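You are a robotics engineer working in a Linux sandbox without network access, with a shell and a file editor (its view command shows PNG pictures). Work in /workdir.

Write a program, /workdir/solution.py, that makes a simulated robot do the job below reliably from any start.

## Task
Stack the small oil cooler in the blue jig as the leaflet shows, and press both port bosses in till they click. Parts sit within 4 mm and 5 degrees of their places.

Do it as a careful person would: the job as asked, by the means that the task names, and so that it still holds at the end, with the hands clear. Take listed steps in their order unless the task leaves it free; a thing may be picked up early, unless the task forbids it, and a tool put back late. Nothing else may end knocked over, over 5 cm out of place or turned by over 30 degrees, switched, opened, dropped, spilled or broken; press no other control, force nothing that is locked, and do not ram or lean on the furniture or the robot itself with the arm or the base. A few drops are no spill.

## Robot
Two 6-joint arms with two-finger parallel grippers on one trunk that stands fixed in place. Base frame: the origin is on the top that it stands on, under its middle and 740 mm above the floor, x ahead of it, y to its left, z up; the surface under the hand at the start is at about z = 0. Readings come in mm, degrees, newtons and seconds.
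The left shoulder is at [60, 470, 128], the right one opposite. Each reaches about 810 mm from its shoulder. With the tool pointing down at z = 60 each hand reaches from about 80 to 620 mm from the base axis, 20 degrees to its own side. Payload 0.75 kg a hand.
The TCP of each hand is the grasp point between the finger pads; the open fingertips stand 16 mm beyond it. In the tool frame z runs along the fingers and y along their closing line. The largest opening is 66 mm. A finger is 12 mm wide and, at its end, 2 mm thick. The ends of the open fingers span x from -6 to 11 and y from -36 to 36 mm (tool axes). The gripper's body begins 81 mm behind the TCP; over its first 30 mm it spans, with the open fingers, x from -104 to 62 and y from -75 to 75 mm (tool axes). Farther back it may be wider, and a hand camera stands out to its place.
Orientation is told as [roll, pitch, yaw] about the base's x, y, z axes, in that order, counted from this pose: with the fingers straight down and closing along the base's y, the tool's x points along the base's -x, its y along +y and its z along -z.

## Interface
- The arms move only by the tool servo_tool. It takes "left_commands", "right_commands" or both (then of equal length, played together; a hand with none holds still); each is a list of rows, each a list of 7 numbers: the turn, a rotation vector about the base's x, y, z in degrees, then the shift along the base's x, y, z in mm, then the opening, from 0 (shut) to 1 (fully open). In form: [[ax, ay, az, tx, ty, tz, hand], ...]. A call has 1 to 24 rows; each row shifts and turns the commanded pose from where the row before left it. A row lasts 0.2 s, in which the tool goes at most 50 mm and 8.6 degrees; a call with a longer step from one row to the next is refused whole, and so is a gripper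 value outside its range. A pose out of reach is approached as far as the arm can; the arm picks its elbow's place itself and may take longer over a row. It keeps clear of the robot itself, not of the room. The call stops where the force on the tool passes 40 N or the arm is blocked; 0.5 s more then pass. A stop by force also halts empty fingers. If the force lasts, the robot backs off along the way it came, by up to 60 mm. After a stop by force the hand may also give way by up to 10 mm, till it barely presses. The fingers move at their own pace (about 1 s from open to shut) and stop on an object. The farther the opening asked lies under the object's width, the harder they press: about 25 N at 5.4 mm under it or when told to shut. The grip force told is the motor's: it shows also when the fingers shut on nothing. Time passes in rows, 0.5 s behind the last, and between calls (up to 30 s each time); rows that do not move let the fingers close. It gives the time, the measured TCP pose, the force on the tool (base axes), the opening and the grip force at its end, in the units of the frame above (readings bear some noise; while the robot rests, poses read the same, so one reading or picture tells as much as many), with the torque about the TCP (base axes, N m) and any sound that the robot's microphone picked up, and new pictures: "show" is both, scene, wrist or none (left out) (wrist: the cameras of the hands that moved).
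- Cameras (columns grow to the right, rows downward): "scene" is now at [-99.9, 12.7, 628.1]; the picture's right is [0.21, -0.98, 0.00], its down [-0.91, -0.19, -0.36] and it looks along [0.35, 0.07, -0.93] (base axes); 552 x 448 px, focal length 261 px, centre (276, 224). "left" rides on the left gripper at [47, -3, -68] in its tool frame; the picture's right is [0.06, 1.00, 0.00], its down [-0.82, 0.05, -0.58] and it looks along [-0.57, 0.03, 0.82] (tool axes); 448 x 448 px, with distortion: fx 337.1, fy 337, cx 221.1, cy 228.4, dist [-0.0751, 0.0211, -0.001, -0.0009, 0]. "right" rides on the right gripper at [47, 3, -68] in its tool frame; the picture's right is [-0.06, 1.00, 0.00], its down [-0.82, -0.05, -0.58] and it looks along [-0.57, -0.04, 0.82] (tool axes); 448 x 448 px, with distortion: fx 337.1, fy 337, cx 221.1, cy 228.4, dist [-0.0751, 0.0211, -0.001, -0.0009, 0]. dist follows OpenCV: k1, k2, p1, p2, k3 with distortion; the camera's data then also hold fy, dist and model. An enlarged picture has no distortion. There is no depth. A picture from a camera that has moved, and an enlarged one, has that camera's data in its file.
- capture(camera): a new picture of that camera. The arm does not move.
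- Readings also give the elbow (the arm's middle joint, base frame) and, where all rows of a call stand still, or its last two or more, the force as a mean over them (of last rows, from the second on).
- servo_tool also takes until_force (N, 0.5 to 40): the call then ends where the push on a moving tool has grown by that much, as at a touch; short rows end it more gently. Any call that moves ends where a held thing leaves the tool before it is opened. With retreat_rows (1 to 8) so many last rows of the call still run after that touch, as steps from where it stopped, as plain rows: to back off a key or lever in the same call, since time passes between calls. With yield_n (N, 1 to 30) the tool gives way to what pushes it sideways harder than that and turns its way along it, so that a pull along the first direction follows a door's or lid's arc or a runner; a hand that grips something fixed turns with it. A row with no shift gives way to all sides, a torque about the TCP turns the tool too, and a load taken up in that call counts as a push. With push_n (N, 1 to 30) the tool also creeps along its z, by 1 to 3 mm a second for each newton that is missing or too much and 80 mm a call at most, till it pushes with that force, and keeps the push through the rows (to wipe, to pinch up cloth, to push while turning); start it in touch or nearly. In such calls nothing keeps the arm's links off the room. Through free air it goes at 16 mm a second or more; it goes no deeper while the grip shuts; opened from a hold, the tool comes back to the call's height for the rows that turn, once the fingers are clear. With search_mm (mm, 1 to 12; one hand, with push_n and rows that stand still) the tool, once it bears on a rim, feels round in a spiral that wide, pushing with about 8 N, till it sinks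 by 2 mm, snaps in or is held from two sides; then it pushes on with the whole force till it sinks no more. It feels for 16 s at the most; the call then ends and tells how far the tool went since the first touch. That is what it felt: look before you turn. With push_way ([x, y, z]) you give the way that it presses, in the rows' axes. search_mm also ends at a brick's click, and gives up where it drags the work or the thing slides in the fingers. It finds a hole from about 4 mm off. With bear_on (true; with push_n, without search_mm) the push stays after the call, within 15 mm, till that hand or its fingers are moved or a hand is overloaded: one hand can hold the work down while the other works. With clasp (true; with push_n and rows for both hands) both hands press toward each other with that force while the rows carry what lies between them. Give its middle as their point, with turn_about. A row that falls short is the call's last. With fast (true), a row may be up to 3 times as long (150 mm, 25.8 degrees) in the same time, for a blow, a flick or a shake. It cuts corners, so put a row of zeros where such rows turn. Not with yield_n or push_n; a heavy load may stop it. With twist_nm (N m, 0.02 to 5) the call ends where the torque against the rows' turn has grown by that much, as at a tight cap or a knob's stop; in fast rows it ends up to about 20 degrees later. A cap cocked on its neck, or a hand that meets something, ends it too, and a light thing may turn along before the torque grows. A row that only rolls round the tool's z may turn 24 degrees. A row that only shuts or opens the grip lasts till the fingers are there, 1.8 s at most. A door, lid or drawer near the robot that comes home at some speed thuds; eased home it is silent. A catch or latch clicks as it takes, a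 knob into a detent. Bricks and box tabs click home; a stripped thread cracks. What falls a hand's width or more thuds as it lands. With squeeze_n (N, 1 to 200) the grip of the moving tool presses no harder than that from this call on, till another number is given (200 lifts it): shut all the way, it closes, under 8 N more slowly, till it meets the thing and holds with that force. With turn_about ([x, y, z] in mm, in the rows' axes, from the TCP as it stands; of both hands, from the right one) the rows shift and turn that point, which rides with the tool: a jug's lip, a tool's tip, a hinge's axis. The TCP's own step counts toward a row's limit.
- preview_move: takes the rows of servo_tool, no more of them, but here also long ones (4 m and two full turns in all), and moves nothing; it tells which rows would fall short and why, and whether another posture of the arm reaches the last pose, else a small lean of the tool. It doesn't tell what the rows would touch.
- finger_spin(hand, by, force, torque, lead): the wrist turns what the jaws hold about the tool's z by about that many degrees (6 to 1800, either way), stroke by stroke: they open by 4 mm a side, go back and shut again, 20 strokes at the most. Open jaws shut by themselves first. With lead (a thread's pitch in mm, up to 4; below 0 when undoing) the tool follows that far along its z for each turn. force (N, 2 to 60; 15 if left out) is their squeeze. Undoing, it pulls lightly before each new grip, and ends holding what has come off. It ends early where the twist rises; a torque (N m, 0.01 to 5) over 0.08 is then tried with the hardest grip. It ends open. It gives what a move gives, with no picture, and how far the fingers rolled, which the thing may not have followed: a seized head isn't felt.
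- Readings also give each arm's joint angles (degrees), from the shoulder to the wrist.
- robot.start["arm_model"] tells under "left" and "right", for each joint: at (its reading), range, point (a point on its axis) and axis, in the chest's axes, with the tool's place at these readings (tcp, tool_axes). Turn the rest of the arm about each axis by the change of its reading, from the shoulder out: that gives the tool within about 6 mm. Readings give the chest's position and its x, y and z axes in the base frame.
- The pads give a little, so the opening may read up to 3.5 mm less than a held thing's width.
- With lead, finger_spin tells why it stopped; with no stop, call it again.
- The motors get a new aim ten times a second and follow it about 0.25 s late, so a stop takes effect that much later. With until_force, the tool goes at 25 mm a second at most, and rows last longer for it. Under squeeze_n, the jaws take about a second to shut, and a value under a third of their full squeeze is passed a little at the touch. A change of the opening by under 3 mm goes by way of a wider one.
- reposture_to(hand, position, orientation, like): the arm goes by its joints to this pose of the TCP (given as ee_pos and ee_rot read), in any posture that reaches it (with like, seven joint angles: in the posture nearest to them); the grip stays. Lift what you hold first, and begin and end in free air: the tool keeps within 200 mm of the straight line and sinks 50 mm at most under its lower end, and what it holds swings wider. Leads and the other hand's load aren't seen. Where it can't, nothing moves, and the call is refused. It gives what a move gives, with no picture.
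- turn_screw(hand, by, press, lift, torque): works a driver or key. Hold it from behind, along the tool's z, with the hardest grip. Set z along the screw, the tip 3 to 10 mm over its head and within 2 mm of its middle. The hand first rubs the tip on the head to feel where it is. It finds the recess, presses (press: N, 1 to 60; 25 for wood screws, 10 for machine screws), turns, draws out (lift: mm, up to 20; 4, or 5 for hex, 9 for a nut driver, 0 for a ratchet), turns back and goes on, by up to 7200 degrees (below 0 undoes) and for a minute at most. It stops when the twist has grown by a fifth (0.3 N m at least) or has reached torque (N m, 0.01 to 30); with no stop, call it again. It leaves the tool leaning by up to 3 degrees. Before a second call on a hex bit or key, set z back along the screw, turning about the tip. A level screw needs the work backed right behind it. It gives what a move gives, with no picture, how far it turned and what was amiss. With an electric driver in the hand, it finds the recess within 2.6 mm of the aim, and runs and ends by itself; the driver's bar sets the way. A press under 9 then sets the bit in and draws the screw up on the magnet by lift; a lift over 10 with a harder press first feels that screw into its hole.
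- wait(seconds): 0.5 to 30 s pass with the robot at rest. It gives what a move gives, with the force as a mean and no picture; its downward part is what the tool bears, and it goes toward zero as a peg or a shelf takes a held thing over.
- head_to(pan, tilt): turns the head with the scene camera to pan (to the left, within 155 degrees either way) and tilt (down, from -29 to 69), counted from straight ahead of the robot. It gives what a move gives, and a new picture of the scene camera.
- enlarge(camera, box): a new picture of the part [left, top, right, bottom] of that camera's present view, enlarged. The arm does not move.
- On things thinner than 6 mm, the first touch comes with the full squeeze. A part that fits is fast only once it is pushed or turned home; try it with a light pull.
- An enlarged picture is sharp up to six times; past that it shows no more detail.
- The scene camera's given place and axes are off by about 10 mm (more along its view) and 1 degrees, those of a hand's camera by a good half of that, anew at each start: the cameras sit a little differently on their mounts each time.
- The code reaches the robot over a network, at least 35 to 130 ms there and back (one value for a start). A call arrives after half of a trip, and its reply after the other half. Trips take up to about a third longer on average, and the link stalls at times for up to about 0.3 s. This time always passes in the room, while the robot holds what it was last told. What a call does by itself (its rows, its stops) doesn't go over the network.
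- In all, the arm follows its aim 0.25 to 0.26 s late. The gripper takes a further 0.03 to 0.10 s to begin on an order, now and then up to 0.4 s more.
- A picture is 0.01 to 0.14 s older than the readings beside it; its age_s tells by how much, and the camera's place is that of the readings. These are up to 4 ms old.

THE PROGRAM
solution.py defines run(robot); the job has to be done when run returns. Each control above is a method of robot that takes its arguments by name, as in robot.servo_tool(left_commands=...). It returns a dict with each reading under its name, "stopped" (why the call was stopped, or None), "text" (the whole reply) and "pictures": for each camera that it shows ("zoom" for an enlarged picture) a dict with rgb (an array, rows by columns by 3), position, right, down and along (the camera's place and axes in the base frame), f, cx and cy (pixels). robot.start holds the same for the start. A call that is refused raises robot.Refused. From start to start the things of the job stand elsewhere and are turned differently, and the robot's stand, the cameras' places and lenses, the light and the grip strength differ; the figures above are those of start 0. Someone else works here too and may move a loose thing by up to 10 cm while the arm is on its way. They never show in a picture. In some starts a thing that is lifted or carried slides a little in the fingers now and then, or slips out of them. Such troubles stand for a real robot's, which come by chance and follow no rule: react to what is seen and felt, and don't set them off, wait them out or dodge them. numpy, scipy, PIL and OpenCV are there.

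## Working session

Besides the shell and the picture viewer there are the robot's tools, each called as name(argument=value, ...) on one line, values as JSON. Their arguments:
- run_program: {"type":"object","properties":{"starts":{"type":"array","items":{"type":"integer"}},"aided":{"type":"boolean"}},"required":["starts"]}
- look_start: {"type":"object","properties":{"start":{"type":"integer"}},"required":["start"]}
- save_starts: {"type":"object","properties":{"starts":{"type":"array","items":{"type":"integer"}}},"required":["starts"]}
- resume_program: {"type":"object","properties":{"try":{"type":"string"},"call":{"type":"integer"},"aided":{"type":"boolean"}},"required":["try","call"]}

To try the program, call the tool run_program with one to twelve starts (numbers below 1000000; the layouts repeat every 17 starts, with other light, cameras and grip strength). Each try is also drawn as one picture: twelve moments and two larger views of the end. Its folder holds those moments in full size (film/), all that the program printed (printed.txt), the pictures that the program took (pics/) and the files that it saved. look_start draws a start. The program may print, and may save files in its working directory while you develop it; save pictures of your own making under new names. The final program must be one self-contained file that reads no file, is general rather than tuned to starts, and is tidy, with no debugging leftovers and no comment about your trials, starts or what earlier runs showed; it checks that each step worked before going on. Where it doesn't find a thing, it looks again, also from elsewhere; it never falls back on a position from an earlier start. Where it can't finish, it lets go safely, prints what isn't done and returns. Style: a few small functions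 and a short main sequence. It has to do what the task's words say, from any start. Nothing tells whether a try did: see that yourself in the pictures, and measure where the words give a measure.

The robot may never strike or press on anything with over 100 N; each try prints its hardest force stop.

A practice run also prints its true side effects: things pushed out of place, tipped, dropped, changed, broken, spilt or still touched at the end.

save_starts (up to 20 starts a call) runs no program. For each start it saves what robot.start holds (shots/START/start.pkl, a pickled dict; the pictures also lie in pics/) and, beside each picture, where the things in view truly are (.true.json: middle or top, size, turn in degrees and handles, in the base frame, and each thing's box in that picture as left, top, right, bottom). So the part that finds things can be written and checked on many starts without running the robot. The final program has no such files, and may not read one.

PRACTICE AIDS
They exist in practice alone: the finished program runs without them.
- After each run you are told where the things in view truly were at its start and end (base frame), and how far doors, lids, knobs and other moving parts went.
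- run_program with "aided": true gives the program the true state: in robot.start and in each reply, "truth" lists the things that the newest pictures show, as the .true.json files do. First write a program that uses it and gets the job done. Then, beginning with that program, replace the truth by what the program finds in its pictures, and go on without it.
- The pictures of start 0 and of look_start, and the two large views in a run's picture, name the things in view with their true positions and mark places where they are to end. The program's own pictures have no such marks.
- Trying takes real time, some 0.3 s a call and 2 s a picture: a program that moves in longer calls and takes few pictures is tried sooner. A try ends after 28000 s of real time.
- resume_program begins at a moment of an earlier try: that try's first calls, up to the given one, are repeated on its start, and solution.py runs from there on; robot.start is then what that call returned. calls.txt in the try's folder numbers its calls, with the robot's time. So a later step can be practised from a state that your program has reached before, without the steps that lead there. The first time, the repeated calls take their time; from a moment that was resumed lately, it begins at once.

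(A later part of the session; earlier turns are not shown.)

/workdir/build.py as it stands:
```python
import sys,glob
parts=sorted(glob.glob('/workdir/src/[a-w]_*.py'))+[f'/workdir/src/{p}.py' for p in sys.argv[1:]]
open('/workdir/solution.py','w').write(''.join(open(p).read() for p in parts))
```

```bash
cd /workdir && cp -r src src_old8 && python3 build.py x_dbg && python3 -m py_compile solution.py && grep -n "note(\|dbg(\|checkpoint(" src/[a-w]_*.py | cut -c1-150; cat src/b_vision.py
```

```text
src/d_arm.py:43:        self.note(robot.start)
src/d_arm.py:91:    def note(self, reply):
src/d_arm.py:109:            self.note(self.robot.servo_tool(**{self.side + "_commands": rows[i:i + 24]}, **options))
src/g_bench.py:108:        note('stances', np.round(np.reshape([f[0] for f in fits], (-1, 4)).max(0) * 100))
src/i_act.py:98:    dbg(hand, 'gripped')
src/i_act.py:109:    dbg(hand, 'lifted')
src/i_act.py:173:        dbg(hand, 'hover', goal())
src/i_act.py:181:    dbg(hand, f'lowered {height}', seat)
src/i_act.py:231:    dbg(hand, 'over', over)
src/i_act.py:239:        dbg(hand, 'first', seat(step.entry + 14))
src/i_act.py:270:    note(thing.name, 'placed', 1, twist(inv(seat) @ seen))
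src/j_main.py:52:            note('== aside', way.hand.side, thing.name, way.pitch, apply(way.grasp, PAD), way.lean, twist(thing.pose), twist(spot))
src/j_main.py:91:    note('==', way.thing.name, way.hand.side, float(way.pitch), apply(way.grasp, PAD), *way[4:])
src/j_main.py:189:    note('recovered', [twist(t.pose)[[0, 1, 5]] for t in loose])
src/j_main.py:205:            note('!! trouble', trouble)
src/j_main.py:214:        note(hand.find_fingers())
src/j_main.py:216:    note('missing', [t.name for t in missing])
src/j_main.py:217:    note(*[f"{t.name}{twist(t.pose)[[0, 1, 5]].round()}" for t in bench.known() if not t.rack])
src/j_main.py:229:        checkpoint(bench, hands, i)
src/j_main.py:232:    note('ALL DONE')


# ---------------------------------------------------------------- outlines and their fit to pictures

# What a picture does on crossing an edge outward, as a direction in Lab colour; ANY takes every contrast.
ANY, DARK, LIGHT = (0, 0, 0), (1, 0, 0), (-1, 0, 0)
GREY, YELLOW, BROWN = (0, 0.4, 1.6), (-0.4, 0, -0.9), (-0.4, -1, 0.3)
ALIKE = 12      # so many samples of an outline err alike


def line(a, b, out=(0, 0, 0), cue=ANY, step=3.0, trim=1.0):
    """Samples of an edge; each row holds a point, the tangent, the outward side and the colour cue."""
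    a, b = np.array(a, float), np.array(b, float)
    length = np.linalg.norm(b - a)
    n = max(1, round((length - 2 * trim) / step))
    along = trim + (np.arange(n) + 0.5) / n * (length - 2 * trim)
    tangent = (b - a) / length
    return np.c_[a + along[:, None] * tangent, np.tile(np.r_[tangent, out, cue], (n, 1))]


def rectangle(x, y, z, length, width, cue=ANY, step=3.0, trim=1.0):
    a, b = length / 2, width / 2
    return np.vstack([line((x - a, y + s * b, z), (x + a, y + s * b, z), (0, s, 0), cue, step, trim) for s in (-1, 1)]
                     + [line((x + s * a, y - b, z), (x + s * a, y + b, z), (s, 0, 0), cue, step, trim) for s in (-1, 1)])


def uprights(length, width, z0, z1, cue=ANY, step=3.0):
    return np.vstack([line((s * length / 2, t * width / 2, z0), (s * length / 2, t * width / 2, z1), (s, t, 0), cue, step)
                      for s in (-1, 1) for t in (-1, 1)])


def circle(x, y, z, radius, cue=ANY, n=24):
    a = np.arange(n) * 2 * np.pi / n
    out = np.c_[np.cos(a), np.sin(a), 0 * a]
    return np.c_[out * radius + (x, y, z), np.cross((0, 0, 1), out), out, np.tile(cue, (n, 1))]


def moved(m, edges):
    r = m[:3, :3].T
    return np.c_[apply(m, edges[:, :3]), edges[:, 3:6] @ r, edges[:, 6:9] @ r, edges[:, 9:]]


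def block(m, length, width, z0, z1):
    """A box as six planes (n, d); inside, n.p + d is negative."""
    planes = np.array([[1, 0, 0, -length / 2], [-1, 0, 0, -length / 2], [0, 1, 0, -width / 2],
                       [0, -1, 0, -width / 2], [0, 0, 1, -z1], [0, 0, -1, z0]], float)
    return planes @ inv(m)


def hidden(points, eye, solids):
    """Which points lie behind one of the convex solids."""
    if not len(solids):
        return np.zeros(len(points), bool)
    planes = np.array(solids)
    start = planes[..., :3] @ points.T + planes[..., 3:]
    rate = (planes[..., :3] @ eye + planes[..., 3])[..., None] - start
    t = -start / np.where(abs(rate) < 1e-9, 1e-9, rate)
    enter = np.where(rate < 0, t, 0).max(1).clip(0)
    leave = np.where(rate >= 0, t, 1).min(1).clip(None, 1)
    return (enter < leave).any(0)


class View:
    """A picture with its lens, its camera's pose and its colour gradients."""

    def __init__(self, picture, camera=None):
        self.rgb = picture["rgb"]
        self.camera = camera if camera is not None else frame(
            picture["position"], picture["right"], picture["down"], picture["along"])
        self.focal = np.array([picture["f"], picture.get("fy", picture["f"])])
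        self.centre = np.array([picture["cx"], picture["cy"]]) - 0.5
        self.dist = np.array(picture.get("dist", np.zeros(5)), float)
        self.size = np.array(self.rgb.shape[1::-1])
        lab = cv2.cvtColor(self.rgb.astype("f4") / 255, cv2.COLOR_RGB2Lab)
        self.lab = lab * np.float32([2.0, 2.5, 2.5])
        smooth = cv2.GaussianBlur(self.lab, (0, 0), 0.8)
        self.slopes = [cv2.Scharr(smooth, cv2.CV_32F, *d, scale=1 / 32) for d in ((1, 0), (0, 1))]

    def project(self, points):
        local = (points - self.camera[:3, 3]) @ self.camera[:3, :3]
        xy = (local[..., :2] / np.maximum(local[..., 2:], 1.0)).clip(-3, 3)
        if self.dist.any():
            k1, k2, p1, p2, k3 = self.dist
            x, y, r2 = xy[..., :1], xy[..., 1:], (xy ** 2).sum(-1, keepdims=True).clip(None, 1.5)
            xy = xy * (1 + r2 * (k1 + r2 * (k2 + r2 * k3))) + 2 * (p2 * x + p1 * y) * xy + r2 * (p2, p1)
        return xy * self.focal + self.centre

    def inside(self, pixels, margin=3):
        return ((pixels > margin) & (pixels < self.size - 1 - margin)).all(-1)

    def box(self, points):
        """The part of the picture, in its own proportions, that holds the points."""
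        pixels = self.project(np.array(points, float))
        half = self.size / 2 * np.clip((np.ptp(pixels, axis=0) / self.size).max(), 1 / 6, 1)
        middle = np.clip((pixels.min(0) + pixels.max(0)) / 2, half, self.size - half)
        return [int(round(v)) for v in (*(middle - half), *(middle + half))]

    def scale(self, point):
        """Pixels per millimetre at a point."""
        return self.focal[0] / max((point - self.camera[:3, 3]) @ self.camera[:3, 2], 1.0)

    def tint(self, points):
        """How far from grey the picture is at most of some points."""
        light, a, b = cv2.remap(self.lab, self.project(points).astype("f4")[None], None, cv2.INTER_LINEAR)[0].T
        return np.median(np.hypot(a, b) / (light + 32))

    def sight(self, edges, solids, margin=3):
        """The visible samples of the edges, their pixels and their outward normals in the picture."""
        pixels = self.project(edges[:, :3])
        keep = self.inside(pixels, margin)
        keep[keep] = ~hidden(edges[keep, :3], self.camera[:3, 3], solids)
        edges, pixels = edges[keep], pixels[keep]
        normal = unit(self.project(edges[:, :3] + 0.1 * edges[:, 3:6]) - pixels)[:, ::-1] * (1, -1)
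        side = ((self.project(edges[:, :3] + 0.1 * edges[:, 6:9]) - pixels) * normal).sum(1)
        return edges, pixels, normal * np.where(side < 0, -1, 1)[:, None]

    def contrast(self, pixels, normal, cue):
        """How clearly (0 to 1) an edge of that direction and cue runs through each pixel; pixels is N x K x 2."""
        gx, gy = (cv2.remap(g, pixels.astype("f4"), None, cv2.INTER_LINEAR) for g in self.slopes)
        nx, ny = (normal[:, i, None, None].astype("f4") for i in (0, 1))
        across, along = gx * nx + gy * ny, gy * nx - gx * ny
        size = np.sqrt(np.einsum("nkc,nkc->nk", across, across))
        cued = np.einsum("nkc,nc->nk", across, cue.astype("f4"))
        strength = np.where(cue.any(1)[:, None], cued, size) - 0.7 * np.sqrt(np.einsum("nkc,nkc->nk", along, along))
        strength = (strength - 0.7).clip(0)
        return strength / (strength + 6)

    def peaks(self, pixels, normal, cue, reach):
        """Offsets and clarities of the five clearest edges across each sample."""
        steps = np.arange(-int(reach) - 4, int(reach) + 5)
        c = self.contrast(pixels[:, None] + steps[:, None] * normal[:, None], normal, cue)
        left, mid, right = c[:, :-2], c[:, 1:-1], c[:, 2:]
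        clarity = mid * ((mid > left) & (mid >= right))
        offset = steps[1:-1] + 0.5 * (right - left) / np.maximum(2 * mid - left - right, 1e-6)
        best = np.argsort(-clarity, 1)[:, :5]
        return np.take_along_axis(offset, best, 1).clip(-999, 999), np.take_along_axis(clarity, best, 1)


def matches(view, edges, solids, blur):
    """For the visible samples: their points, normals, offsets to the picture's edges, and weights."""
    edges, pixels, normal = view.sight(edges, solids)
    if not len(edges):
        return None
    offset, clarity = view.peaks(pixels, normal, edges[:, 9:], 2.5 * blur)
    odds = clarity ** 2 * np.exp(-0.5 * (offset / blur) ** 2)
    total = odds.sum(1)
    return edges[:, :3], normal, (odds * offset).sum(1) / (total + 1e-9), total / (total + 0.04)


def refine(edges, guess, views, solids=(), own=(), spread=(5, 5, 5, 2, 2, 2), prior=None, blur=2.0):
    """Fits the pose of a model to the pictures' edges, first loosely (blur, mm), then tightly.

    spread is how far the pose may be from the prior, in the model's axes; own are the model's solids, which move
    with it. Gives the pose, the share of the visible outline that was found, and the pose's covariance.
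    """
    prior = guess if prior is None else prior
    stiffness = np.linalg.inv(covariance(spread))
    for width in np.r_[np.geomspace(blur, 0.25, 7), 0.25, 0.25]:
        hessian, gradient, weights = stiffness.copy(), stiffness @ twist(inv(guess) @ prior), []
        placed, blocking = moved(guess, edges), list(solids) + [s @ inv(guess) for s in own]
        for view in views:
            sigma = max(0.9, width * view.scale(placed[:, :3].mean(0)))
            found = matches(view, placed, blocking, sigma)
            if found is None:
                continue
            points, normal, offset, weight = found
            pixels = view.project(points)
            pull = np.stack([((view.project(points + 0.01 * axis) - pixels) * normal).sum(1) * 100
                             for axis in guess[:3, :3].T], 1)
            jacobian = np.c_[pull, np.cross(apply(inv(guess), points), pull) * DEG]
            weighted = jacobian.T * weight / (1.5 * sigma) ** 2
            hessian += weighted @ jacobian
            gradient += weighted @ offset
            weights.extend(weight)
        guess = guess @ pose(*np.linalg.solve(hessian, gradient))
    share = np.mean(weights) if len(weights) >= 8 else 0.0
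    return guess, share, np.linalg.inv(stiffness + (hessian - stiffness) / ALIKE)


def covariance(spread):
    return spread if np.ndim(spread) == 2 else np.diag(np.square(np.array(spread, float)))


def fit(edges, guess, view, solids, own, spread):
    """Like refine, from as many starts as the spread calls for."""
    spread = covariance(spread)
    sizes, ways = np.linalg.eigh(spread[:3, :3])
    shifts = cloud(*[(0, -1.4 * s, 1.4 * s) if s > 2.4 else [0] for s in np.sqrt(sizes)]) @ ways.T
    shifts = shifts[abs(shifts @ unit((guess[:3, 3] - view.camera[:3, 3]) @ guess[:3, :3])).argsort()][:13]
    turns = cloud(*[s * np.arange(-2, 3) if s > 4 else [0] for s in np.sqrt(np.diag(spread)[3:])])

    def worth(found):
        change = twist(inv(guess) @ found[0])
        return found[1] - 0.01 * change @ np.linalg.solve(spread, change)

    blur = np.sqrt(sizes[-1]).clip(1.2, 2.5)
    m, share, doubt = max((refine(edges, guess @ pose(*shift, *turn), [view], solids, own, spread, guess, blur)
                           for shift in shifts for turn in turns), key=worth)
    change = twist(inv(guess) @ m)
    return guess @ pose(*(change - (1 - 1 / ALIKE) * doubt @ np.linalg.solve(spread, change))), share, doubt


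class Plan:
    """A level patch at height z as the views show it from above, for trying a model at every place in it."""

    def __init__(self, views, middle, half, z, cell, solids=()):
        self.z, self.cell, self.eye, self.maps, self.layers = z, cell, views[0].camera[:3, 3], {}, []
        self.half = np.int32(np.ceil(np.ones(2) * half / cell))
        self.middle = np.array(middle[:2], float)
        x, y = np.meshgrid(*(m + cell * np.arange(-h, h + 1) for m, h in zip(self.middle, self.half)), indexing="ij")
        points = np.dstack([x, y, np.full_like(x, z)])
        free = ~hidden(points[::4, ::4].reshape(-1, 3), self.eye, solids).reshape(x[::4, ::4].shape)
        free = cv2.resize(cv2.erode(np.uint8(free), None), x.shape[::-1]) > 0
        for view in views:
            pixels = view.project(points).astype("f4")
            source = cv2.GaussianBlur(view.lab, (0, 0), max(0.4, 0.4 * cell * view.scale(np.r_[self.middle, z])))
            lab = cv2.remap(source, pixels, None, cv2.INTER_LINEAR, borderMode=cv2.BORDER_REPLICATE)
            slopes = [cv2.Scharr(lab, cv2.CV_32F, *d, scale=1 / 32) for d in ((0, 1), (1, 0))]
            self.layers.append((*slopes, view.inside(pixels) & free))

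    def contrast(self, cue, sector):
        sector %= 16 if any(cue) else 8
        if (cue, sector) not in self.maps:
            c, s = np.float32(np.cos(sector * np.pi / 8)), np.float32(np.sin(sector * np.pi / 8))
            best = 0
            for gx, gy, seen in self.layers:
                across, along = gx * c + gy * s, gy * c - gx * s
                size = across @ np.float32(cue) if any(cue) else np.sqrt(np.einsum("ijc,ijc->ij", across, across))
                size = (size - 0.7 * np.sqrt(np.einsum("ijc,ijc->ij", along, along)) - 1).clip(0) * seen
                best = np.maximum(best, size / (size + 6))
            self.maps[cue, sector] = cv2.GaussianBlur(cv2.dilate(best, None), (0, 0), 0.7)
        return self.maps[cue, sector]

    def search(self, edges, guess, span, turns, own=(), count=4, apart=8.0):
        """The best few (score, pose) within span of the guess, which stands at the patch's middle."""
        span = np.int32(np.ones(2) * span / self.cell)
        scores = np.zeros((len(turns), *(2 * span + 1)), "f4")
        for score, turn in zip(scores, turns):
            m = guess @ pose(rz=turn)
            placed = moved(m, edges)
            placed = placed[~hidden(placed[:, :3], self.eye, [s @ inv(m) for s in own])]
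            flat, ahead, aside = (self.onto(placed[:, :3] + 0.1 * d) for d in (0, placed[:, 3:6], placed[:, 6:9]))
            normal = unit(ahead - flat)[:, ::-1] * (1, -1)
            normal *= np.where(((aside - flat) * normal).sum(1) < 0, -1, 1)[:, None]
            sectors = np.int32(np.round(np.arctan2(normal[:, 1], normal[:, 0]) * 8 / np.pi))
            corners = np.int32(np.round((flat - self.middle) / self.cell)) + self.half - span
            for (i, j), sector, cue in zip(corners, sectors, placed[:, 9:]):
                if min(i, j) >= 0 and i <= 2 * (self.half - span)[0] and j <= 2 * (self.half - span)[1]:
                    score += self.contrast(tuple(cue), sector)[i:i + score.shape[0], j:j + score.shape[1]]
            score /= max(len(placed), 1)
        top, found, r = scores.max(0), [], int(apart / self.cell)
        for _ in range(count):
            i, j = np.unravel_index(top.argmax(), top.shape)
            shift = (np.array([i, j]) - span) * self.cell
            found.append((top[i, j], pose(*shift) @ guess @ pose(rz=turns[scores[:, i, j].argmax()])))
            top[max(0, i - r):i + r + 1, max(0, j - r):j + r + 1] = 0
        return found

    def onto(self, points):
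        ray = points - self.eye
        return self.eye[:2] + ray[:, :2] * ((self.z - self.eye[2]) / np.minimum(ray[:, 2:], -1))
```

run_program(starts=[46,47,48,49,50,51,52,53,54,55,56,57])

```text
start 46: the program ran to its end; ended at 1039 s after 721 calls; force stops 0; side effects: none; picture: runs/039_start46/film.png
truly, at the start (base frame, mm): lower tank middle [272.0, -16.0, 15.0], turned 89.0 degrees; flat tube middle [243.0, 397.0, 64.0], turned -99.0 degrees; flat tube middle [239.0, 367.0, 64.0], turned -99.0 degrees; flat tube middle [234.0, 338.0, 64.0], turned -99.0 degrees; flat tube middle [230.0, 308.0, 64.0], turned -99.0 degrees; flat tube middle [225.0, 279.0, 64.0], turned -99.0 degrees; flat tube middle [220.0, 249.0, 64.0], turned -99.0 degrees; side plate middle [248.0, 425.0, 64.0], turned -99.0 degrees; side plate middle [216.0, 217.0, 64.0], turned -99.0 degrees; fin strip middle [270.0, -162.0, 46.0], turned -105.0 degrees; fin strip middle [262.0, -191.0, 46.0], turned -105.0 degrees; fin strip middle [254.0, -220.0, 46.0], turned -105.0 degrees; fin strip middle [247.0, -249.0, 46.0], turned -105.0 degrees; fin strip middle [239.0, -278.0, 46.0], turned -105.0 degrees; fin strip middle [231.0, -307.0, 46.0], turned -105.0 degrees; fin strip middle [223.0, -336.0, 46.0], turned -105.0 degrees
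truly, at the end (base frame, mm): lower tank middle [169.0, 1.0, 25.0], turned 90.0 degrees; flat tube middle [169.0, 29.0, 76.0], turned -90.0 degrees; flat tube middle [169.0, 10.0, 76.0], turned -90.0 degrees; flat tube middle [169.0, -9.0, 76.0], turned -90.0 degrees; flat tube middle [169.0, -28.0, 76.0], turned -90.0 degrees; flat tube middle [169.0, -47.0, 76.0], turned -90.0 degrees; side plate middle [170.0, -64.0, 76.0], turned -90.0 degrees; fin strip middle [170.0, 58.0, 80.0], turned -90.0 degrees; fin strip middle [170.0, 39.0, 80.0], turned -90.0 degrees; fin strip middle [170.0, 20.0, 80.0], turned -90.0 degrees; fin strip middle [169.0, 1.0, 80.0], turned -90.0 degrees; fin strip middle [170.0, -18.0, 80.0], turned -90.0 degrees; fin strip middle [169.0, -38.0, 80.0], turned -90.0 degrees; fin strip middle [169.0, -57.0, 80.0], turned -90.0 degrees; header plate middle [169.0, 0.0, 127.0], turned -90.0 degrees; upper tank middle [169.0, 1.0, 144.0], turned 90.0 degrees
The cooler is stacked, and both bosses have clicked in.

start 47: the program ran to its end; ended at 1149 s after 871 calls; force stops 0; side effects: none; picture: runs/039_start47/film.png
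truly, at the start (base frame, mm): lower tank middle [47.0, 171.0, 15.0], turned -78.0 degrees; flat tube middle [174.0, 221.0, 64.0], turned -60.0 degrees; flat tube middle [189.0, 195.0, 64.0], turned -60.0 degrees; flat tube middle [204.0, 169.0, 64.0], turned -60.0 degrees; flat tube middle [219.0, 143.0, 64.0], turned -60.0 degrees; flat tube middle [234.0, 117.0, 64.0], turned -60.0 degrees; flat tube middle [249.0, 91.0, 64.0], turned -60.0 degrees; side plate middle [160.0, 245.0, 64.0], turned -60.0 degrees; side plate middle [265.0, 63.0, 64.0], turned -60.0 degrees; fin strip middle [225.0, -254.0, 46.0], turned -85.0 degrees; fin strip middle [227.0, -284.0, 46.0], turned -85.0 degrees; fin strip middle [230.0, -313.0, 46.0], turned -85.0 degrees; fin strip middle [232.0, -343.0, 46.0], turned -85.0 degrees; fin strip middle [235.0, -373.0, 46.0], turned -85.0 degrees; fin strip middle [237.0, -403.0, 46.0], turned -85.0 degrees; fin strip middle [240.0, -433.0, 46.0], turned -85.0 degrees
truly, at the end (base frame, mm): lower tank middle [120.0, -50.0, 25.0], turned -90.0 degrees; flat tube middle [119.0, -78.0, 76.0], turned -90.0 degrees; flat tube middle [118.0, -2.0, 76.0], turned -89.0 degrees; flat tube middle [119.0, -21.0, 76.0], turned -89.0 degrees; flat tube middle [119.0, -40.0, 76.0], turned -89.0 degrees; flat tube middle [119.0, -59.0, 76.0], turned -89.0 degrees; flat tube middle [120.0, -97.0, 76.0], turned -90.0 degrees; side plate middle [118.0, 15.0, 76.0], turned -89.0 degrees; side plate middle [120.0, -114.0, 76.0], turned -89.0 degrees; fin strip middle [118.0, 7.0, 80.0], turned -89.0 degrees; fin strip middle [118.0, -11.0, 80.0], turned -89.0 degrees; fin strip middle [119.0, -30.0, 80.0], turned -89.0 degrees; fin strip middle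 [119.0, -50.0, 80.0], turned -89.0 degrees; fin strip middle [119.0, -68.0, 80.0], turned -90.0 degrees; fin strip middle [119.0, -87.0, 80.0], turned -90.0 degrees; fin strip middle [119.0, -106.0, 80.0], turned -89.0 degrees
The cooler is stacked, and both bosses have clicked in.

start 48: the program ran to its end; ended at 1090 s after 716 calls; force stops 0; side effects: none; picture: runs/039_start48/film.png
truly, at the start (base frame, mm): lower tank middle [119.0, 310.0, 15.0], turned 74.0 degrees; flat tube middle [306.0, 195.0, 64.0], turned -91.0 degrees; flat tube middle [305.0, 165.0, 64.0], turned -91.0 degrees; flat tube middle [304.0, 135.0, 64.0], turned -91.0 degrees; flat tube middle [304.0, 105.0, 64.0], turned -91.0 degrees; flat tube middle [303.0, 75.0, 64.0], turned -91.0 degrees; flat tube middle [302.0, 45.0, 64.0], turned -91.0 degrees; side plate middle [307.0, 223.0, 64.0], turned -91.0 degrees; side plate middle [301.0, 13.0, 64.0], turned -91.0 degrees; fin strip middle [245.0, -290.0, 46.0], turned -90.0 degrees; fin strip middle [245.0, -320.0, 46.0], turned -90.0 degrees; fin strip middle [245.0, -350.0, 46.0], turned -90.0 degrees; fin strip middle [245.0, -380.0, 46.0], turned -90.0 degrees; fin strip middle [245.0, -410.0, 46.0], turned -90.0 degrees; fin strip middle [245.0, -440.0, 46.0], turned -90.0 degrees; fin strip middle [245.0, -470.0, 46.0], turned -90.0 degrees
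truly, at the end (base frame, mm): lower tank middle [170.0, -99.0, 25.0], turned -90.0 degrees; flat tube middle [170.0, -109.0, 76.0], turned -90.0 degrees; flat tube middle [170.0, -90.0, 76.0], turned -90.0 degrees; flat tube middle [170.0, -52.0, 76.0], turned -90.0 degrees; flat tube middle [170.0, -71.0, 76.0], turned -90.0 degrees; flat tube middle [170.0, -128.0, 76.0], turned -90.0 degrees; flat tube middle [170.0, -147.0, 76.0], turned -90.0 degrees; side plate middle [170.0, -35.0, 76.0], turned -90.0 degrees; side plate middle [170.0, -164.0, 76.0], turned -90.0 degrees; fin strip middle [169.0, -43.0, 80.0], turned -90.0 degrees; fin strip middle [170.0, -62.0, 80.0], turned -90.0 degrees; fin strip middle [170.0, -81.0, 80.0], turned -90.0 degrees; fin strip middle [170.0, -99.0, 80.0], turned -90.0 degrees; fin strip middle [170.0, -118.0, 80.0], turned -90.0 degrees; fin strip middle [170.0, -137.0, 80.0], turned -90.0 degrees; fin strip middle [169.0, -156.0, 80.0], turned 90.0 degrees
The cooler is stacked, and both bosses have clicked in.

start 49: the program ran to its end; ended at 1107 s after 741 calls; force stops 0; side effects: none; picture: runs/039_start49/film.png
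truly, at the start (base frame, mm): lower tank middle [93.0, 170.0, 15.0], turned -146.0 degrees; flat tube middle [301.0, 382.0, 64.0], turned -86.0 degrees; flat tube middle [303.0, 352.0, 64.0], turned -86.0 degrees; flat tube middle [305.0, 322.0, 64.0], turned -86.0 degrees; flat tube middle [307.0, 292.0, 64.0], turned -86.0 degrees; flat tube middle [309.0, 262.0, 64.0], turned -86.0 degrees; flat tube middle [311.0, 232.0, 64.0], turned -86.0 degrees; side plate middle [299.0, 409.0, 64.0], turned -86.0 degrees; side plate middle [313.0, 200.0, 64.0], turned -86.0 degrees; fin strip middle [267.0, -176.0, 46.0], turned -77.0 degrees; fin strip middle [274.0, -206.0, 46.0], turned -77.0 degrees; fin strip middle [280.0, -235.0, 46.0], turned -77.0 degrees; fin strip middle [287.0, -264.0, 46.0], turned -77.0 degrees; fin strip middle [293.0, -293.0, 46.0], turned -77.0 degrees; fin strip middle [300.0, -323.0, 46.0], turned -77.0 degrees; fin strip middle [306.0, -352.0, 46.0], turned -77.0 degrees
truly, at the end (base frame, mm): lower tank middle [170.0, 1.0, 25.0], turned -90.0 degrees; flat tube middle [170.0, 48.0, 76.0], turned -90.0 degrees; flat tube middle [170.0, 29.0, 76.0], turned -90.0 degrees; flat tube middle [170.0, 10.0, 76.0], turned -90.0 degrees; flat tube middle [170.0, -9.0, 76.0], turned -90.0 degrees; flat tube middle [170.0, -28.0, 76.0], turned -90.0 degrees; flat tube middle [170.0, -47.0, 76.0], turned -90.0 degrees; side plate middle [170.0, -64.0, 76.0], turned -90.0 degrees; fin strip middle [170.0, 58.0, 80.0], turned 90.0 degrees; fin strip middle [169.0, 39.0, 80.0], turned -90.0 degrees; fin strip middle [167.0, 19.0, 80.0], turned -90.0 degrees; fin strip middle [169.0, 0.0, 80.0], turned -90.0 degrees; fin strip middle [169.0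, -19.0, 80.0], turned -90.0 degrees; fin strip middle [169.0, -37.0, 80.0], turned -90.0 degrees; fin strip middle [169.0, -56.0, 80.0], turned -90.0 degrees; header plate middle [170.0, 0.0, 127.0], turned 90.0 degrees
The cooler is stacked, and both bosses have clicked in.

start 50: the program ran to its end; ended at 1044 s after 725 calls; force stops 0; side effects: none; picture: runs/039_start50/film.png
truly, at the start (base frame, mm): lower tank middle [77.0, 314.0, 15.0], turned -45.0 degrees; flat tube middle [237.0, 316.0, 64.0], turned -95.0 degrees; flat tube middle [234.0, 286.0, 64.0], turned -95.0 degrees; flat tube middle [231.0, 256.0, 64.0], turned -95.0 degrees; flat tube middle [229.0, 226.0, 64.0], turned -95.0 degrees; flat tube middle [226.0, 196.0, 64.0], turned -95.0 degrees; flat tube middle [223.0, 166.0, 64.0], turned -95.0 degrees; side plate middle [239.0, 344.0, 64.0], turned -95.0 degrees; side plate middle [220.0, 134.0, 64.0], turned -95.0 degrees; fin strip middle [304.0, -136.0, 46.0], turned -106.0 degrees; fin strip middle [295.0, -165.0, 46.0], turned -106.0 degrees; fin strip middle [287.0, -194.0, 46.0], turned -106.0 degrees; fin strip middle [278.0, -223.0, 46.0], turned -106.0 degrees; fin strip middle [270.0, -251.0, 46.0], turned -106.0 degrees; fin strip middle [261.0, -280.0, 46.0], turned -106.0 degrees; fin strip middle [253.0, -309.0, 46.0], turned -106.0 degrees
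truly, at the end (base frame, mm): lower tank middle [170.0, -49.0, 25.0], turned 90.0 degrees; flat tube middle [170.0, -97.0, 76.0], turned -90.0 degrees; flat tube middle [169.0, -78.0, 76.0], turned -90.0 degrees; flat tube middle [170.0, -2.0, 76.0], turned -90.0 degrees; flat tube middle [170.0, -21.0, 76.0], turned -90.0 degrees; flat tube middle [170.0, -40.0, 76.0], turned -90.0 degrees; flat tube middle [170.0, -59.0, 76.0], turned -90.0 degrees; side plate middle [170.0, 15.0, 76.0], turned -90.0 degrees; side plate middle [170.0, -114.0, 76.0], turned -90.0 degrees; fin strip middle [170.0, 7.0, 80.0], turned -90.0 degrees; fin strip middle [169.0, -12.0, 80.0], turned -90.0 degrees; fin strip middle [170.0, -31.0, 80.0], turned -90.0 degrees; fin strip middle [169.0, -49.0, 80.0], turned -90.0 degrees; fin strip middle [169.0, -68.0, 80.0], turned -90.0 degrees; fin strip middle [169.0, -87.0, 80.0], turned -90.0 degrees; fin strip middle [169.0, -107.0, 80.0], turned -90.0 degrees
The cooler is stacked, and both bosses have clicked in.

start 51: the program ran to its end; ended at 1094 s after 767 calls; force stops 0; side effects: none; picture: runs/039_start51/film.png
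truly, at the start (base frame, mm): lower tank middle [97.0, 307.0, 15.0], turned 78.0 degrees; flat tube middle [250.0, 270.0, 64.0], turned -75.0 degrees; flat tube middle [258.0, 241.0, 64.0], turned -75.0 degrees; flat tube middle [266.0, 212.0, 64.0], turned -75.0 degrees; flat tube middle [274.0, 183.0, 64.0], turned -75.0 degrees; flat tube middle [281.0, 154.0, 64.0], turned -75.0 degrees; flat tube middle [289.0, 125.0, 64.0], turned -75.0 degrees; side plate middle [243.0, 297.0, 64.0], turned -75.0 degrees; side plate middle [297.0, 94.0, 64.0], turned -75.0 degrees; fin strip middle [293.0, -88.0, 46.0], turned -90.0 degrees; fin strip middle [293.0, -118.0, 46.0], turned -90.0 degrees; fin strip middle [293.0, -148.0, 46.0], turned -90.0 degrees; fin strip middle [293.0, -178.0, 46.0], turned -90.0 degrees; fin strip middle [293.0, -208.0, 46.0], turned -90.0 degrees; fin strip middle [293.0, -238.0, 46.0], turned -90.0 degrees; fin strip middle [293.0, -268.0, 46.0], turned -90.0 degrees
truly, at the end (base frame, mm): lower tank middle [169.0, 0.0, 25.0], turned 90.0 degrees; flat tube middle [168.0, 47.0, 76.0], turned -90.0 degrees; flat tube middle [168.0, 28.0, 76.0], turned -90.0 degrees; flat tube middle [168.0, 9.0, 76.0], turned -90.0 degrees; flat tube middle [169.0, -10.0, 76.0], turned -90.0 degrees; flat tube middle [169.0, -29.0, 76.0], turned -90.0 degrees; flat tube middle [169.0, -48.0, 76.0], turned -90.0 degrees; side plate middle [168.0, 64.0, 76.0], turned -90.0 degrees; side plate middle [169.0, -65.0, 76.0], turned -90.0 degrees; fin strip middle [168.0, 38.0, 80.0], turned -90.0 degrees; fin strip middle [168.0, 19.0, 80.0], turned -90.0 degrees; fin strip middle [168.0, -1.0, 80.0], turned -90.0 degrees; fin strip middle [169.0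, -20.0, 80.0], turned -90.0 degrees; fin strip middle [169.0, -38.0, 80.0], turned -90.0 degrees; fin strip middle [169.0, -57.0, 80.0], turned -90.0 degrees; fin strip middle [168.0, 57.0, 80.0], turned 90.0 degrees
The cooler is stacked, and both bosses have clicked in.

start 52: the program ran to its end; ended at 1146 s after 781 calls; force stops 0; side effects: none; picture: runs/039_start52/film.png
truly, at the start (base frame, mm): lower tank middle [185.0, 330.0, 15.0], turned 83.0 degrees; flat tube middle [315.0, 312.0, 64.0], turned -97.0 degrees; flat tube middle [311.0, 282.0, 64.0], turned -97.0 degrees; flat tube middle [308.0, 252.0, 64.0], turned -97.0 degrees; flat tube middle [304.0, 223.0, 64.0], turned -97.0 degrees; flat tube middle [301.0, 193.0, 64.0], turned -97.0 degrees; flat tube middle [298.0, 163.0, 64.0], turned -97.0 degrees; side plate middle [318.0, 340.0, 64.0], turned -97.0 degrees; side plate middle [294.0, 131.0, 64.0], turned -97.0 degrees; fin strip middle [312.0, -209.0, 46.0], turned -92.0 degrees; fin strip middle [311.0, -239.0, 46.0], turned -92.0 degrees; fin strip middle [310.0, -269.0, 46.0], turned -92.0 degrees; fin strip middle [308.0, -299.0, 46.0], turned -92.0 degrees; fin strip middle [307.0, -329.0, 46.0], turned -92.0 degrees; fin strip middle [306.0, -359.0, 46.0], turned -92.0 degrees; fin strip middle [305.0, -389.0, 46.0], turned -92.0 degrees
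truly, at the end (base frame, mm): lower tank middle [169.0, -1.0, 25.0], turned 90.0 degrees; flat tube middle [168.0, 47.0, 76.0], turned -89.0 degrees; flat tube middle [168.0, 28.0, 76.0], turned -90.0 degrees; flat tube middle [169.0, 9.0, 76.0], turned -90.0 degrees; flat tube middle [169.0, -10.0, 76.0], turned -90.0 degrees; flat tube middle [169.0, -29.0, 76.0], turned -90.0 degrees; flat tube middle [169.0, -48.0, 76.0], turned -90.0 degrees; side plate middle [168.0, 64.0, 77.0], turned -90.0 degrees; side plate middle [169.0, -65.0, 76.0], turned -90.0 degrees; fin strip middle [168.0, 38.0, 80.0], turned -89.0 degrees; fin strip middle [169.0, 19.0, 80.0], turned -89.0 degrees; fin strip middle [168.0, -1.0, 80.0], turned -90.0 degrees; fin strip middle [168.0, -20.0, 80.0], turned -90.0 degrees; fin strip middle [168.0, -39.0, 80.0], turned -90.0 degrees; fin strip middle [169.0, -58.0, 80.0], turned -90.0 degrees; fin strip middle [168.0, 56.0, 80.0], turned -89.0 degrees
The cooler is stacked, and both bosses have clicked in.

start 53: the program ran to its end; ended at 1189 s after 836 calls; force stops 0; side effects: none; picture: runs/039_start53/film.png
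truly, at the start (base frame, mm): lower tank middle [13.0, 155.0, 15.0], turned 177.0 degrees; flat tube middle [160.0, 310.0, 64.0], turned -90.0 degrees; flat tube middle [160.0, 280.0, 64.0], turned -90.0 degrees; flat tube middle [160.0, 250.0, 64.0], turned -90.0 degrees; flat tube middle [161.0, 220.0, 64.0], turned -90.0 degrees; flat tube middle [161.0, 190.0, 64.0], turned -90.0 degrees; flat tube middle [161.0, 160.0, 64.0], turned -90.0 degrees; side plate middle [160.0, 338.0, 64.0], turned -90.0 degrees; side plate middle [161.0, 128.0, 64.0], turned -90.0 degrees; fin strip middle [215.0, -284.0, 46.0], turned -93.0 degrees; fin strip middle [213.0, -314.0, 46.0], turned -93.0 degrees; fin strip middle [212.0, -344.0, 46.0], turned -93.0 degrees; fin strip middle [210.0, -374.0, 46.0], turned -93.0 degrees; fin strip middle [209.0, -404.0, 46.0], turned -93.0 degrees; fin strip middle [207.0, -434.0, 46.0], turned -93.0 degrees; fin strip middle [205.0, -464.0, 46.0], turned -93.0 degrees
truly, at the end (base frame, mm): lower tank middle [120.0, -49.0, 25.0], turned -90.0 degrees; flat tube middle [120.0, -2.0, 76.0], turned -90.0 degrees; flat tube middle [120.0, -21.0, 76.0], turned -90.0 degrees; flat tube middle [120.0, -40.0, 76.0], turned -90.0 degrees; flat tube middle [120.0, -59.0, 76.0], turned -90.0 degrees; flat tube middle [120.0, -78.0, 76.0], turned -90.0 degrees; flat tube middle [120.0, -97.0, 76.0], turned -90.0 degrees; side plate middle [120.0, 15.0, 76.0], turned -90.0 degrees; side plate middle [120.0, -114.0, 76.0], turned -90.0 degrees; fin strip middle [119.0, 8.0, 80.0], turned -90.0 degrees; fin strip middle [120.0, -11.0, 80.0], turned -90.0 degrees; fin strip middle [119.0, -30.0, 80.0], turned -90.0 degrees; fin strip middle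 [120.0, -49.0, 80.0], turned -90.0 degrees; fin strip middle [118.0, -68.0, 80.0], turned 90.0 degrees; fin strip middle [118.0, -87.0, 80.0], turned 90.0 degrees; fin strip middle [120.0, -106.0, 80.0], turned 90.0 degrees
The cooler is stacked, and both bosses have clicked in.

start 54: the program ran to its end; ended at 1061 s after 801 calls; force stops 0; side effects: none; picture: runs/039_start54/film.png
truly, at the start (base frame, mm): lower tank middle [56.0, 172.0, 15.0], turned -119.0 degrees; flat tube middle [260.0, 310.0, 64.0], turned -81.0 degrees; flat tube middle [265.0, 280.0, 64.0], turned -81.0 degrees; flat tube middle [270.0, 250.0, 64.0], turned -81.0 degrees; flat tube middle [275.0, 221.0, 64.0], turned -81.0 degrees; flat tube middle [279.0, 191.0, 64.0], turned -81.0 degrees; flat tube middle [284.0, 161.0, 64.0], turned -81.0 degrees; side plate middle [256.0, 337.0, 64.0], turned -81.0 degrees; side plate middle [289.0, 130.0, 64.0], turned -81.0 degrees; fin strip middle [248.0, -191.0, 46.0], turned -88.0 degrees; fin strip middle [249.0, -221.0, 46.0], turned -88.0 degrees; fin strip middle [250.0, -251.0, 46.0], turned -88.0 degrees; fin strip middle [251.0, -281.0, 46.0], turned -88.0 degrees; fin strip middle [253.0, -311.0, 46.0], turned -88.0 degrees; fin strip middle [254.0, -341.0, 46.0], turned -88.0 degrees; fin strip middle [255.0, -371.0, 46.0], turned -88.0 degrees
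truly, at the end (base frame, mm): lower tank middle [170.0, -1.0, 25.0], turned -90.0 degrees; flat tube middle [169.0, 47.0, 76.0], turned -90.0 degrees; flat tube middle [170.0, 28.0, 76.0], turned -90.0 degrees; flat tube middle [169.0, 9.0, 76.0], turned -90.0 degrees; flat tube middle [169.0, -10.0, 76.0], turned -90.0 degrees; flat tube middle [169.0, -29.0, 76.0], turned -90.0 degrees; flat tube middle [169.0, -48.0, 76.0], turned -90.0 degrees; side plate middle [170.0, -65.0, 76.0], turned -90.0 degrees; fin strip middle [170.0, 57.0, 80.0], turned 90.0 degrees; fin strip middle [169.0, 38.0, 80.0], turned -90.0 degrees; fin strip middle [170.0, 18.0, 80.0], turned -90.0 degrees; fin strip middle [170.0, -1.0, 80.0], turned -90.0 degrees; fin strip middle [168.0, -39.0, 80.0], turned -90.0 degrees; fin strip middle [170.0, -57.0, 80.0], turned -90.0 degrees; fin strip middle [169.0, -20.0, 80.0], turned -89.0 degrees; header plate middle [170.0, -1.0, 127.0], turned 90.0 degrees
The cooler is stacked, and both bosses have clicked in.

start 55: the program ran to its end; ended at 1170 s after 828 calls; force stops 0; side effects: none; picture: runs/039_start55/film.png
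truly, at the start (base frame, mm): lower tank middle [47.0, 275.0, 15.0], turned -92.0 degrees; flat tube middle [214.0, 340.0, 64.0], turned -93.0 degrees; flat tube middle [212.0, 310.0, 64.0], turned -93.0 degrees; flat tube middle [211.0, 280.0, 64.0], turned -93.0 degrees; flat tube middle [209.0, 250.0, 64.0], turned -93.0 degrees; flat tube middle [208.0, 220.0, 64.0], turned -93.0 degrees; flat tube middle [206.0, 190.0, 64.0], turned -93.0 degrees; side plate middle [215.0, 368.0, 64.0], turned -93.0 degrees; side plate middle [205.0, 158.0, 64.0], turned -93.0 degrees; fin strip middle [179.0, -243.0, 46.0], turned -78.0 degrees; fin strip middle [185.0, -272.0, 46.0], turned -78.0 degrees; fin strip middle [191.0, -301.0, 46.0], turned -78.0 degrees; fin strip middle [198.0, -331.0, 46.0], turned -78.0 degrees; fin strip middle [204.0, -360.0, 46.0], turned -78.0 degrees; fin strip middle [210.0, -389.0, 46.0], turned -78.0 degrees; fin strip middle [217.0, -419.0, 46.0], turned -78.0 degrees
truly, at the end (base frame, mm): lower tank middle [120.0, -51.0, 25.0], turned -90.0 degrees; flat tube middle [120.0, -3.0, 76.0], turned -90.0 degrees; flat tube middle [120.0, -22.0, 76.0], turned -90.0 degrees; flat tube middle [120.0, -41.0, 76.0], turned -90.0 degrees; flat tube middle [120.0, -60.0, 76.0], turned -90.0 degrees; flat tube middle [120.0, -79.0, 76.0], turned -90.0 degrees; flat tube middle [120.0, -98.0, 76.0], turned -90.0 degrees; side plate middle [120.0, 14.0, 76.0], turned -90.0 degrees; side plate middle [120.0, -115.0, 76.0], turned -90.0 degrees; fin strip middle [120.0, 6.0, 80.0], turned -90.0 degrees; fin strip middle [120.0, -13.0, 80.0], turned -90.0 degrees; fin strip middle [119.0, -32.0, 80.0], turned -90.0 degrees; fin strip middle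 [121.0, -51.0, 80.0], turned -90.0 degrees; fin strip middle [119.0, -70.0, 80.0], turned 90.0 degrees; fin strip middle [119.0, -108.0, 80.0], turned -90.0 degrees; fin strip middle [119.0, -89.0, 80.0], turned 90.0 degrees
The cooler is stacked, and both bosses have clicked in.

start 56: the program ran to its end; ended at 1226 s after 823 calls; force stops 0; side effects: none; picture: runs/039_start56/film.png
truly, at the start (base frame, mm): lower tank middle [19.0, 176.0, 15.0], turned -94.0 degrees; flat tube middle [246.0, 346.0, 64.0], turned -90.0 degrees; flat tube middle [245.0, 316.0, 64.0], turned -90.0 degrees; flat tube middle [245.0, 286.0, 64.0], turned -90.0 degrees; flat tube middle [245.0, 256.0, 64.0], turned -90.0 degrees; flat tube middle [245.0, 226.0, 64.0], turned -90.0 degrees; flat tube middle [245.0, 196.0, 64.0], turned -90.0 degrees; side plate middle [246.0, 374.0, 64.0], turned -90.0 degrees; side plate middle [245.0, 164.0, 64.0], turned -90.0 degrees; fin strip middle [244.0, -212.0, 46.0], turned -70.0 degrees; fin strip middle [254.0, -240.0, 46.0], turned -70.0 degrees; fin strip middle [264.0, -268.0, 46.0], turned -70.0 degrees; fin strip middle [275.0, -296.0, 46.0], turned -70.0 degrees; fin strip middle [285.0, -324.0, 46.0], turned -70.0 degrees; fin strip middle [296.0, -352.0, 46.0], turned -70.0 degrees; fin strip middle [306.0, -381.0, 46.0], turned -70.0 degrees
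truly, at the end (base frame, mm): lower tank middle [170.0, -1.0, 25.0], turned -90.0 degrees; flat tube middle [170.0, 47.0, 76.0], turned -90.0 degrees; flat tube middle [170.0, 28.0, 76.0], turned -90.0 degrees; flat tube middle [170.0, 9.0, 76.0], turned -90.0 degrees; flat tube middle [170.0, -10.0, 76.0], turned -90.0 degrees; flat tube middle [170.0, -29.0, 76.0], turned -90.0 degrees; flat tube middle [170.0, -49.0, 76.0], turned -90.0 degrees; side plate middle [170.0, -66.0, 76.0], turned -90.0 degrees; fin strip middle [170.0, 37.0, 80.0], turned -90.0 degrees; fin strip middle [171.0, 18.0, 80.0], turned -90.0 degrees; fin strip middle [171.0, -1.0, 80.0], turned -90.0 degrees; fin strip middle [169.0, -20.0, 80.0], turned -90.0 degrees; fin strip middle [169.0, -39.0, 80.0], turned -90.0 degrees; fin strip middle [168.0, -58.0, 80.0], turned -90.0 degrees; fin strip middle [171.0, 56.0, 80.0], turned -90.0 degrees; header plate middle [169.0, -2.0, 127.0], turned -90.0 degrees
The cooler is stacked, and both bosses have clicked in.

start 57: the program ran to its end; ended at 248 s after 147 calls; force stops 0; side effects: none; picture: runs/039_start57/film.png
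truly, at the start (base frame, mm): lower tank middle [85.0, 286.0, 15.0], turned -84.0 degrees; flat tube middle [249.0, 332.0, 64.0], turned -103.0 degrees; flat tube middle [243.0, 303.0, 64.0], turned -103.0 degrees; flat tube middle [236.0, 274.0, 64.0], turned -103.0 degrees; flat tube middle [229.0, 244.0, 64.0], turned -103.0 degrees; flat tube middle [223.0, 215.0, 64.0], turned -103.0 degrees; flat tube middle [216.0, 186.0, 64.0], turned -103.0 degrees; side plate middle [255.0, 359.0, 64.0], turned -103.0 degrees; side plate middle [209.0, 155.0, 64.0], turned -103.0 degrees; fin strip middle [227.0, -201.0, 46.0], turned -98.0 degrees; fin strip middle [223.0, -230.0, 46.0], turned -98.0 degrees; fin strip middle [219.0, -260.0, 46.0], turned -98.0 degrees; fin strip middle [215.0, -290.0, 46.0], turned -98.0 degrees; fin strip middle [211.0, -320.0, 46.0], turned -98.0 degrees; fin strip middle [207.0, -349.0, 46.0], turned -98.0 degrees; fin strip middle [203.0, -379.0, 46.0], turned -98.0 degrees
truly, at the end (base frame, mm): lower tank middle [120.0, -50.0, 25.0], turned -90.0 degrees; flat tube middle [249.0, 332.0, 64.0], turned -103.0 degrees; flat tube middle [243.0, 303.0, 64.0], turned -103.0 degrees; flat tube middle [236.0, 274.0, 64.0], turned -103.0 degrees; flat tube middle [229.0, 244.0, 64.0], turned -103.0 degrees; flat tube middle [223.0, 215.0, 64.0], turned -103.0 degrees; flat tube middle [120.0, -97.0, 76.0], turned -90.0 degrees; side plate middle [255.0, 359.0, 64.0], turned -103.0 degrees; side plate middle [209.0, 155.0, 64.0], turned -103.0 degrees; fin strip middle [227.0, -201.0, 46.0], turned -98.0 degrees; fin strip middle [223.0, -230.0, 46.0], turned -98.0 degrees; fin strip middle [219.0, -260.0, 46.0], turned -98.0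 degrees; fin strip middle [215.0, -290.0, 46.0], turned -98.0 degrees; fin strip middle [211.0, -320.0, 46.0], turned -98.0 degrees; fin strip middle [207.0, -349.0, 46.0], turned -98.0 degrees; fin strip middle [203.0, -379.0, 46.0], turned -98.0 degrees
Not finished: no hand can take the tube 2 to its place. Not in place: header plate, upper tank, boss 1, boss 2, tube 2, tube 3, tube 4, tube 5, tube 6, side plate 1, side plate 2, fin strip 1, fin strip 2, fin strip 3, fin strip 4, fin strip 5, fin strip 6, fin strip 7.
```

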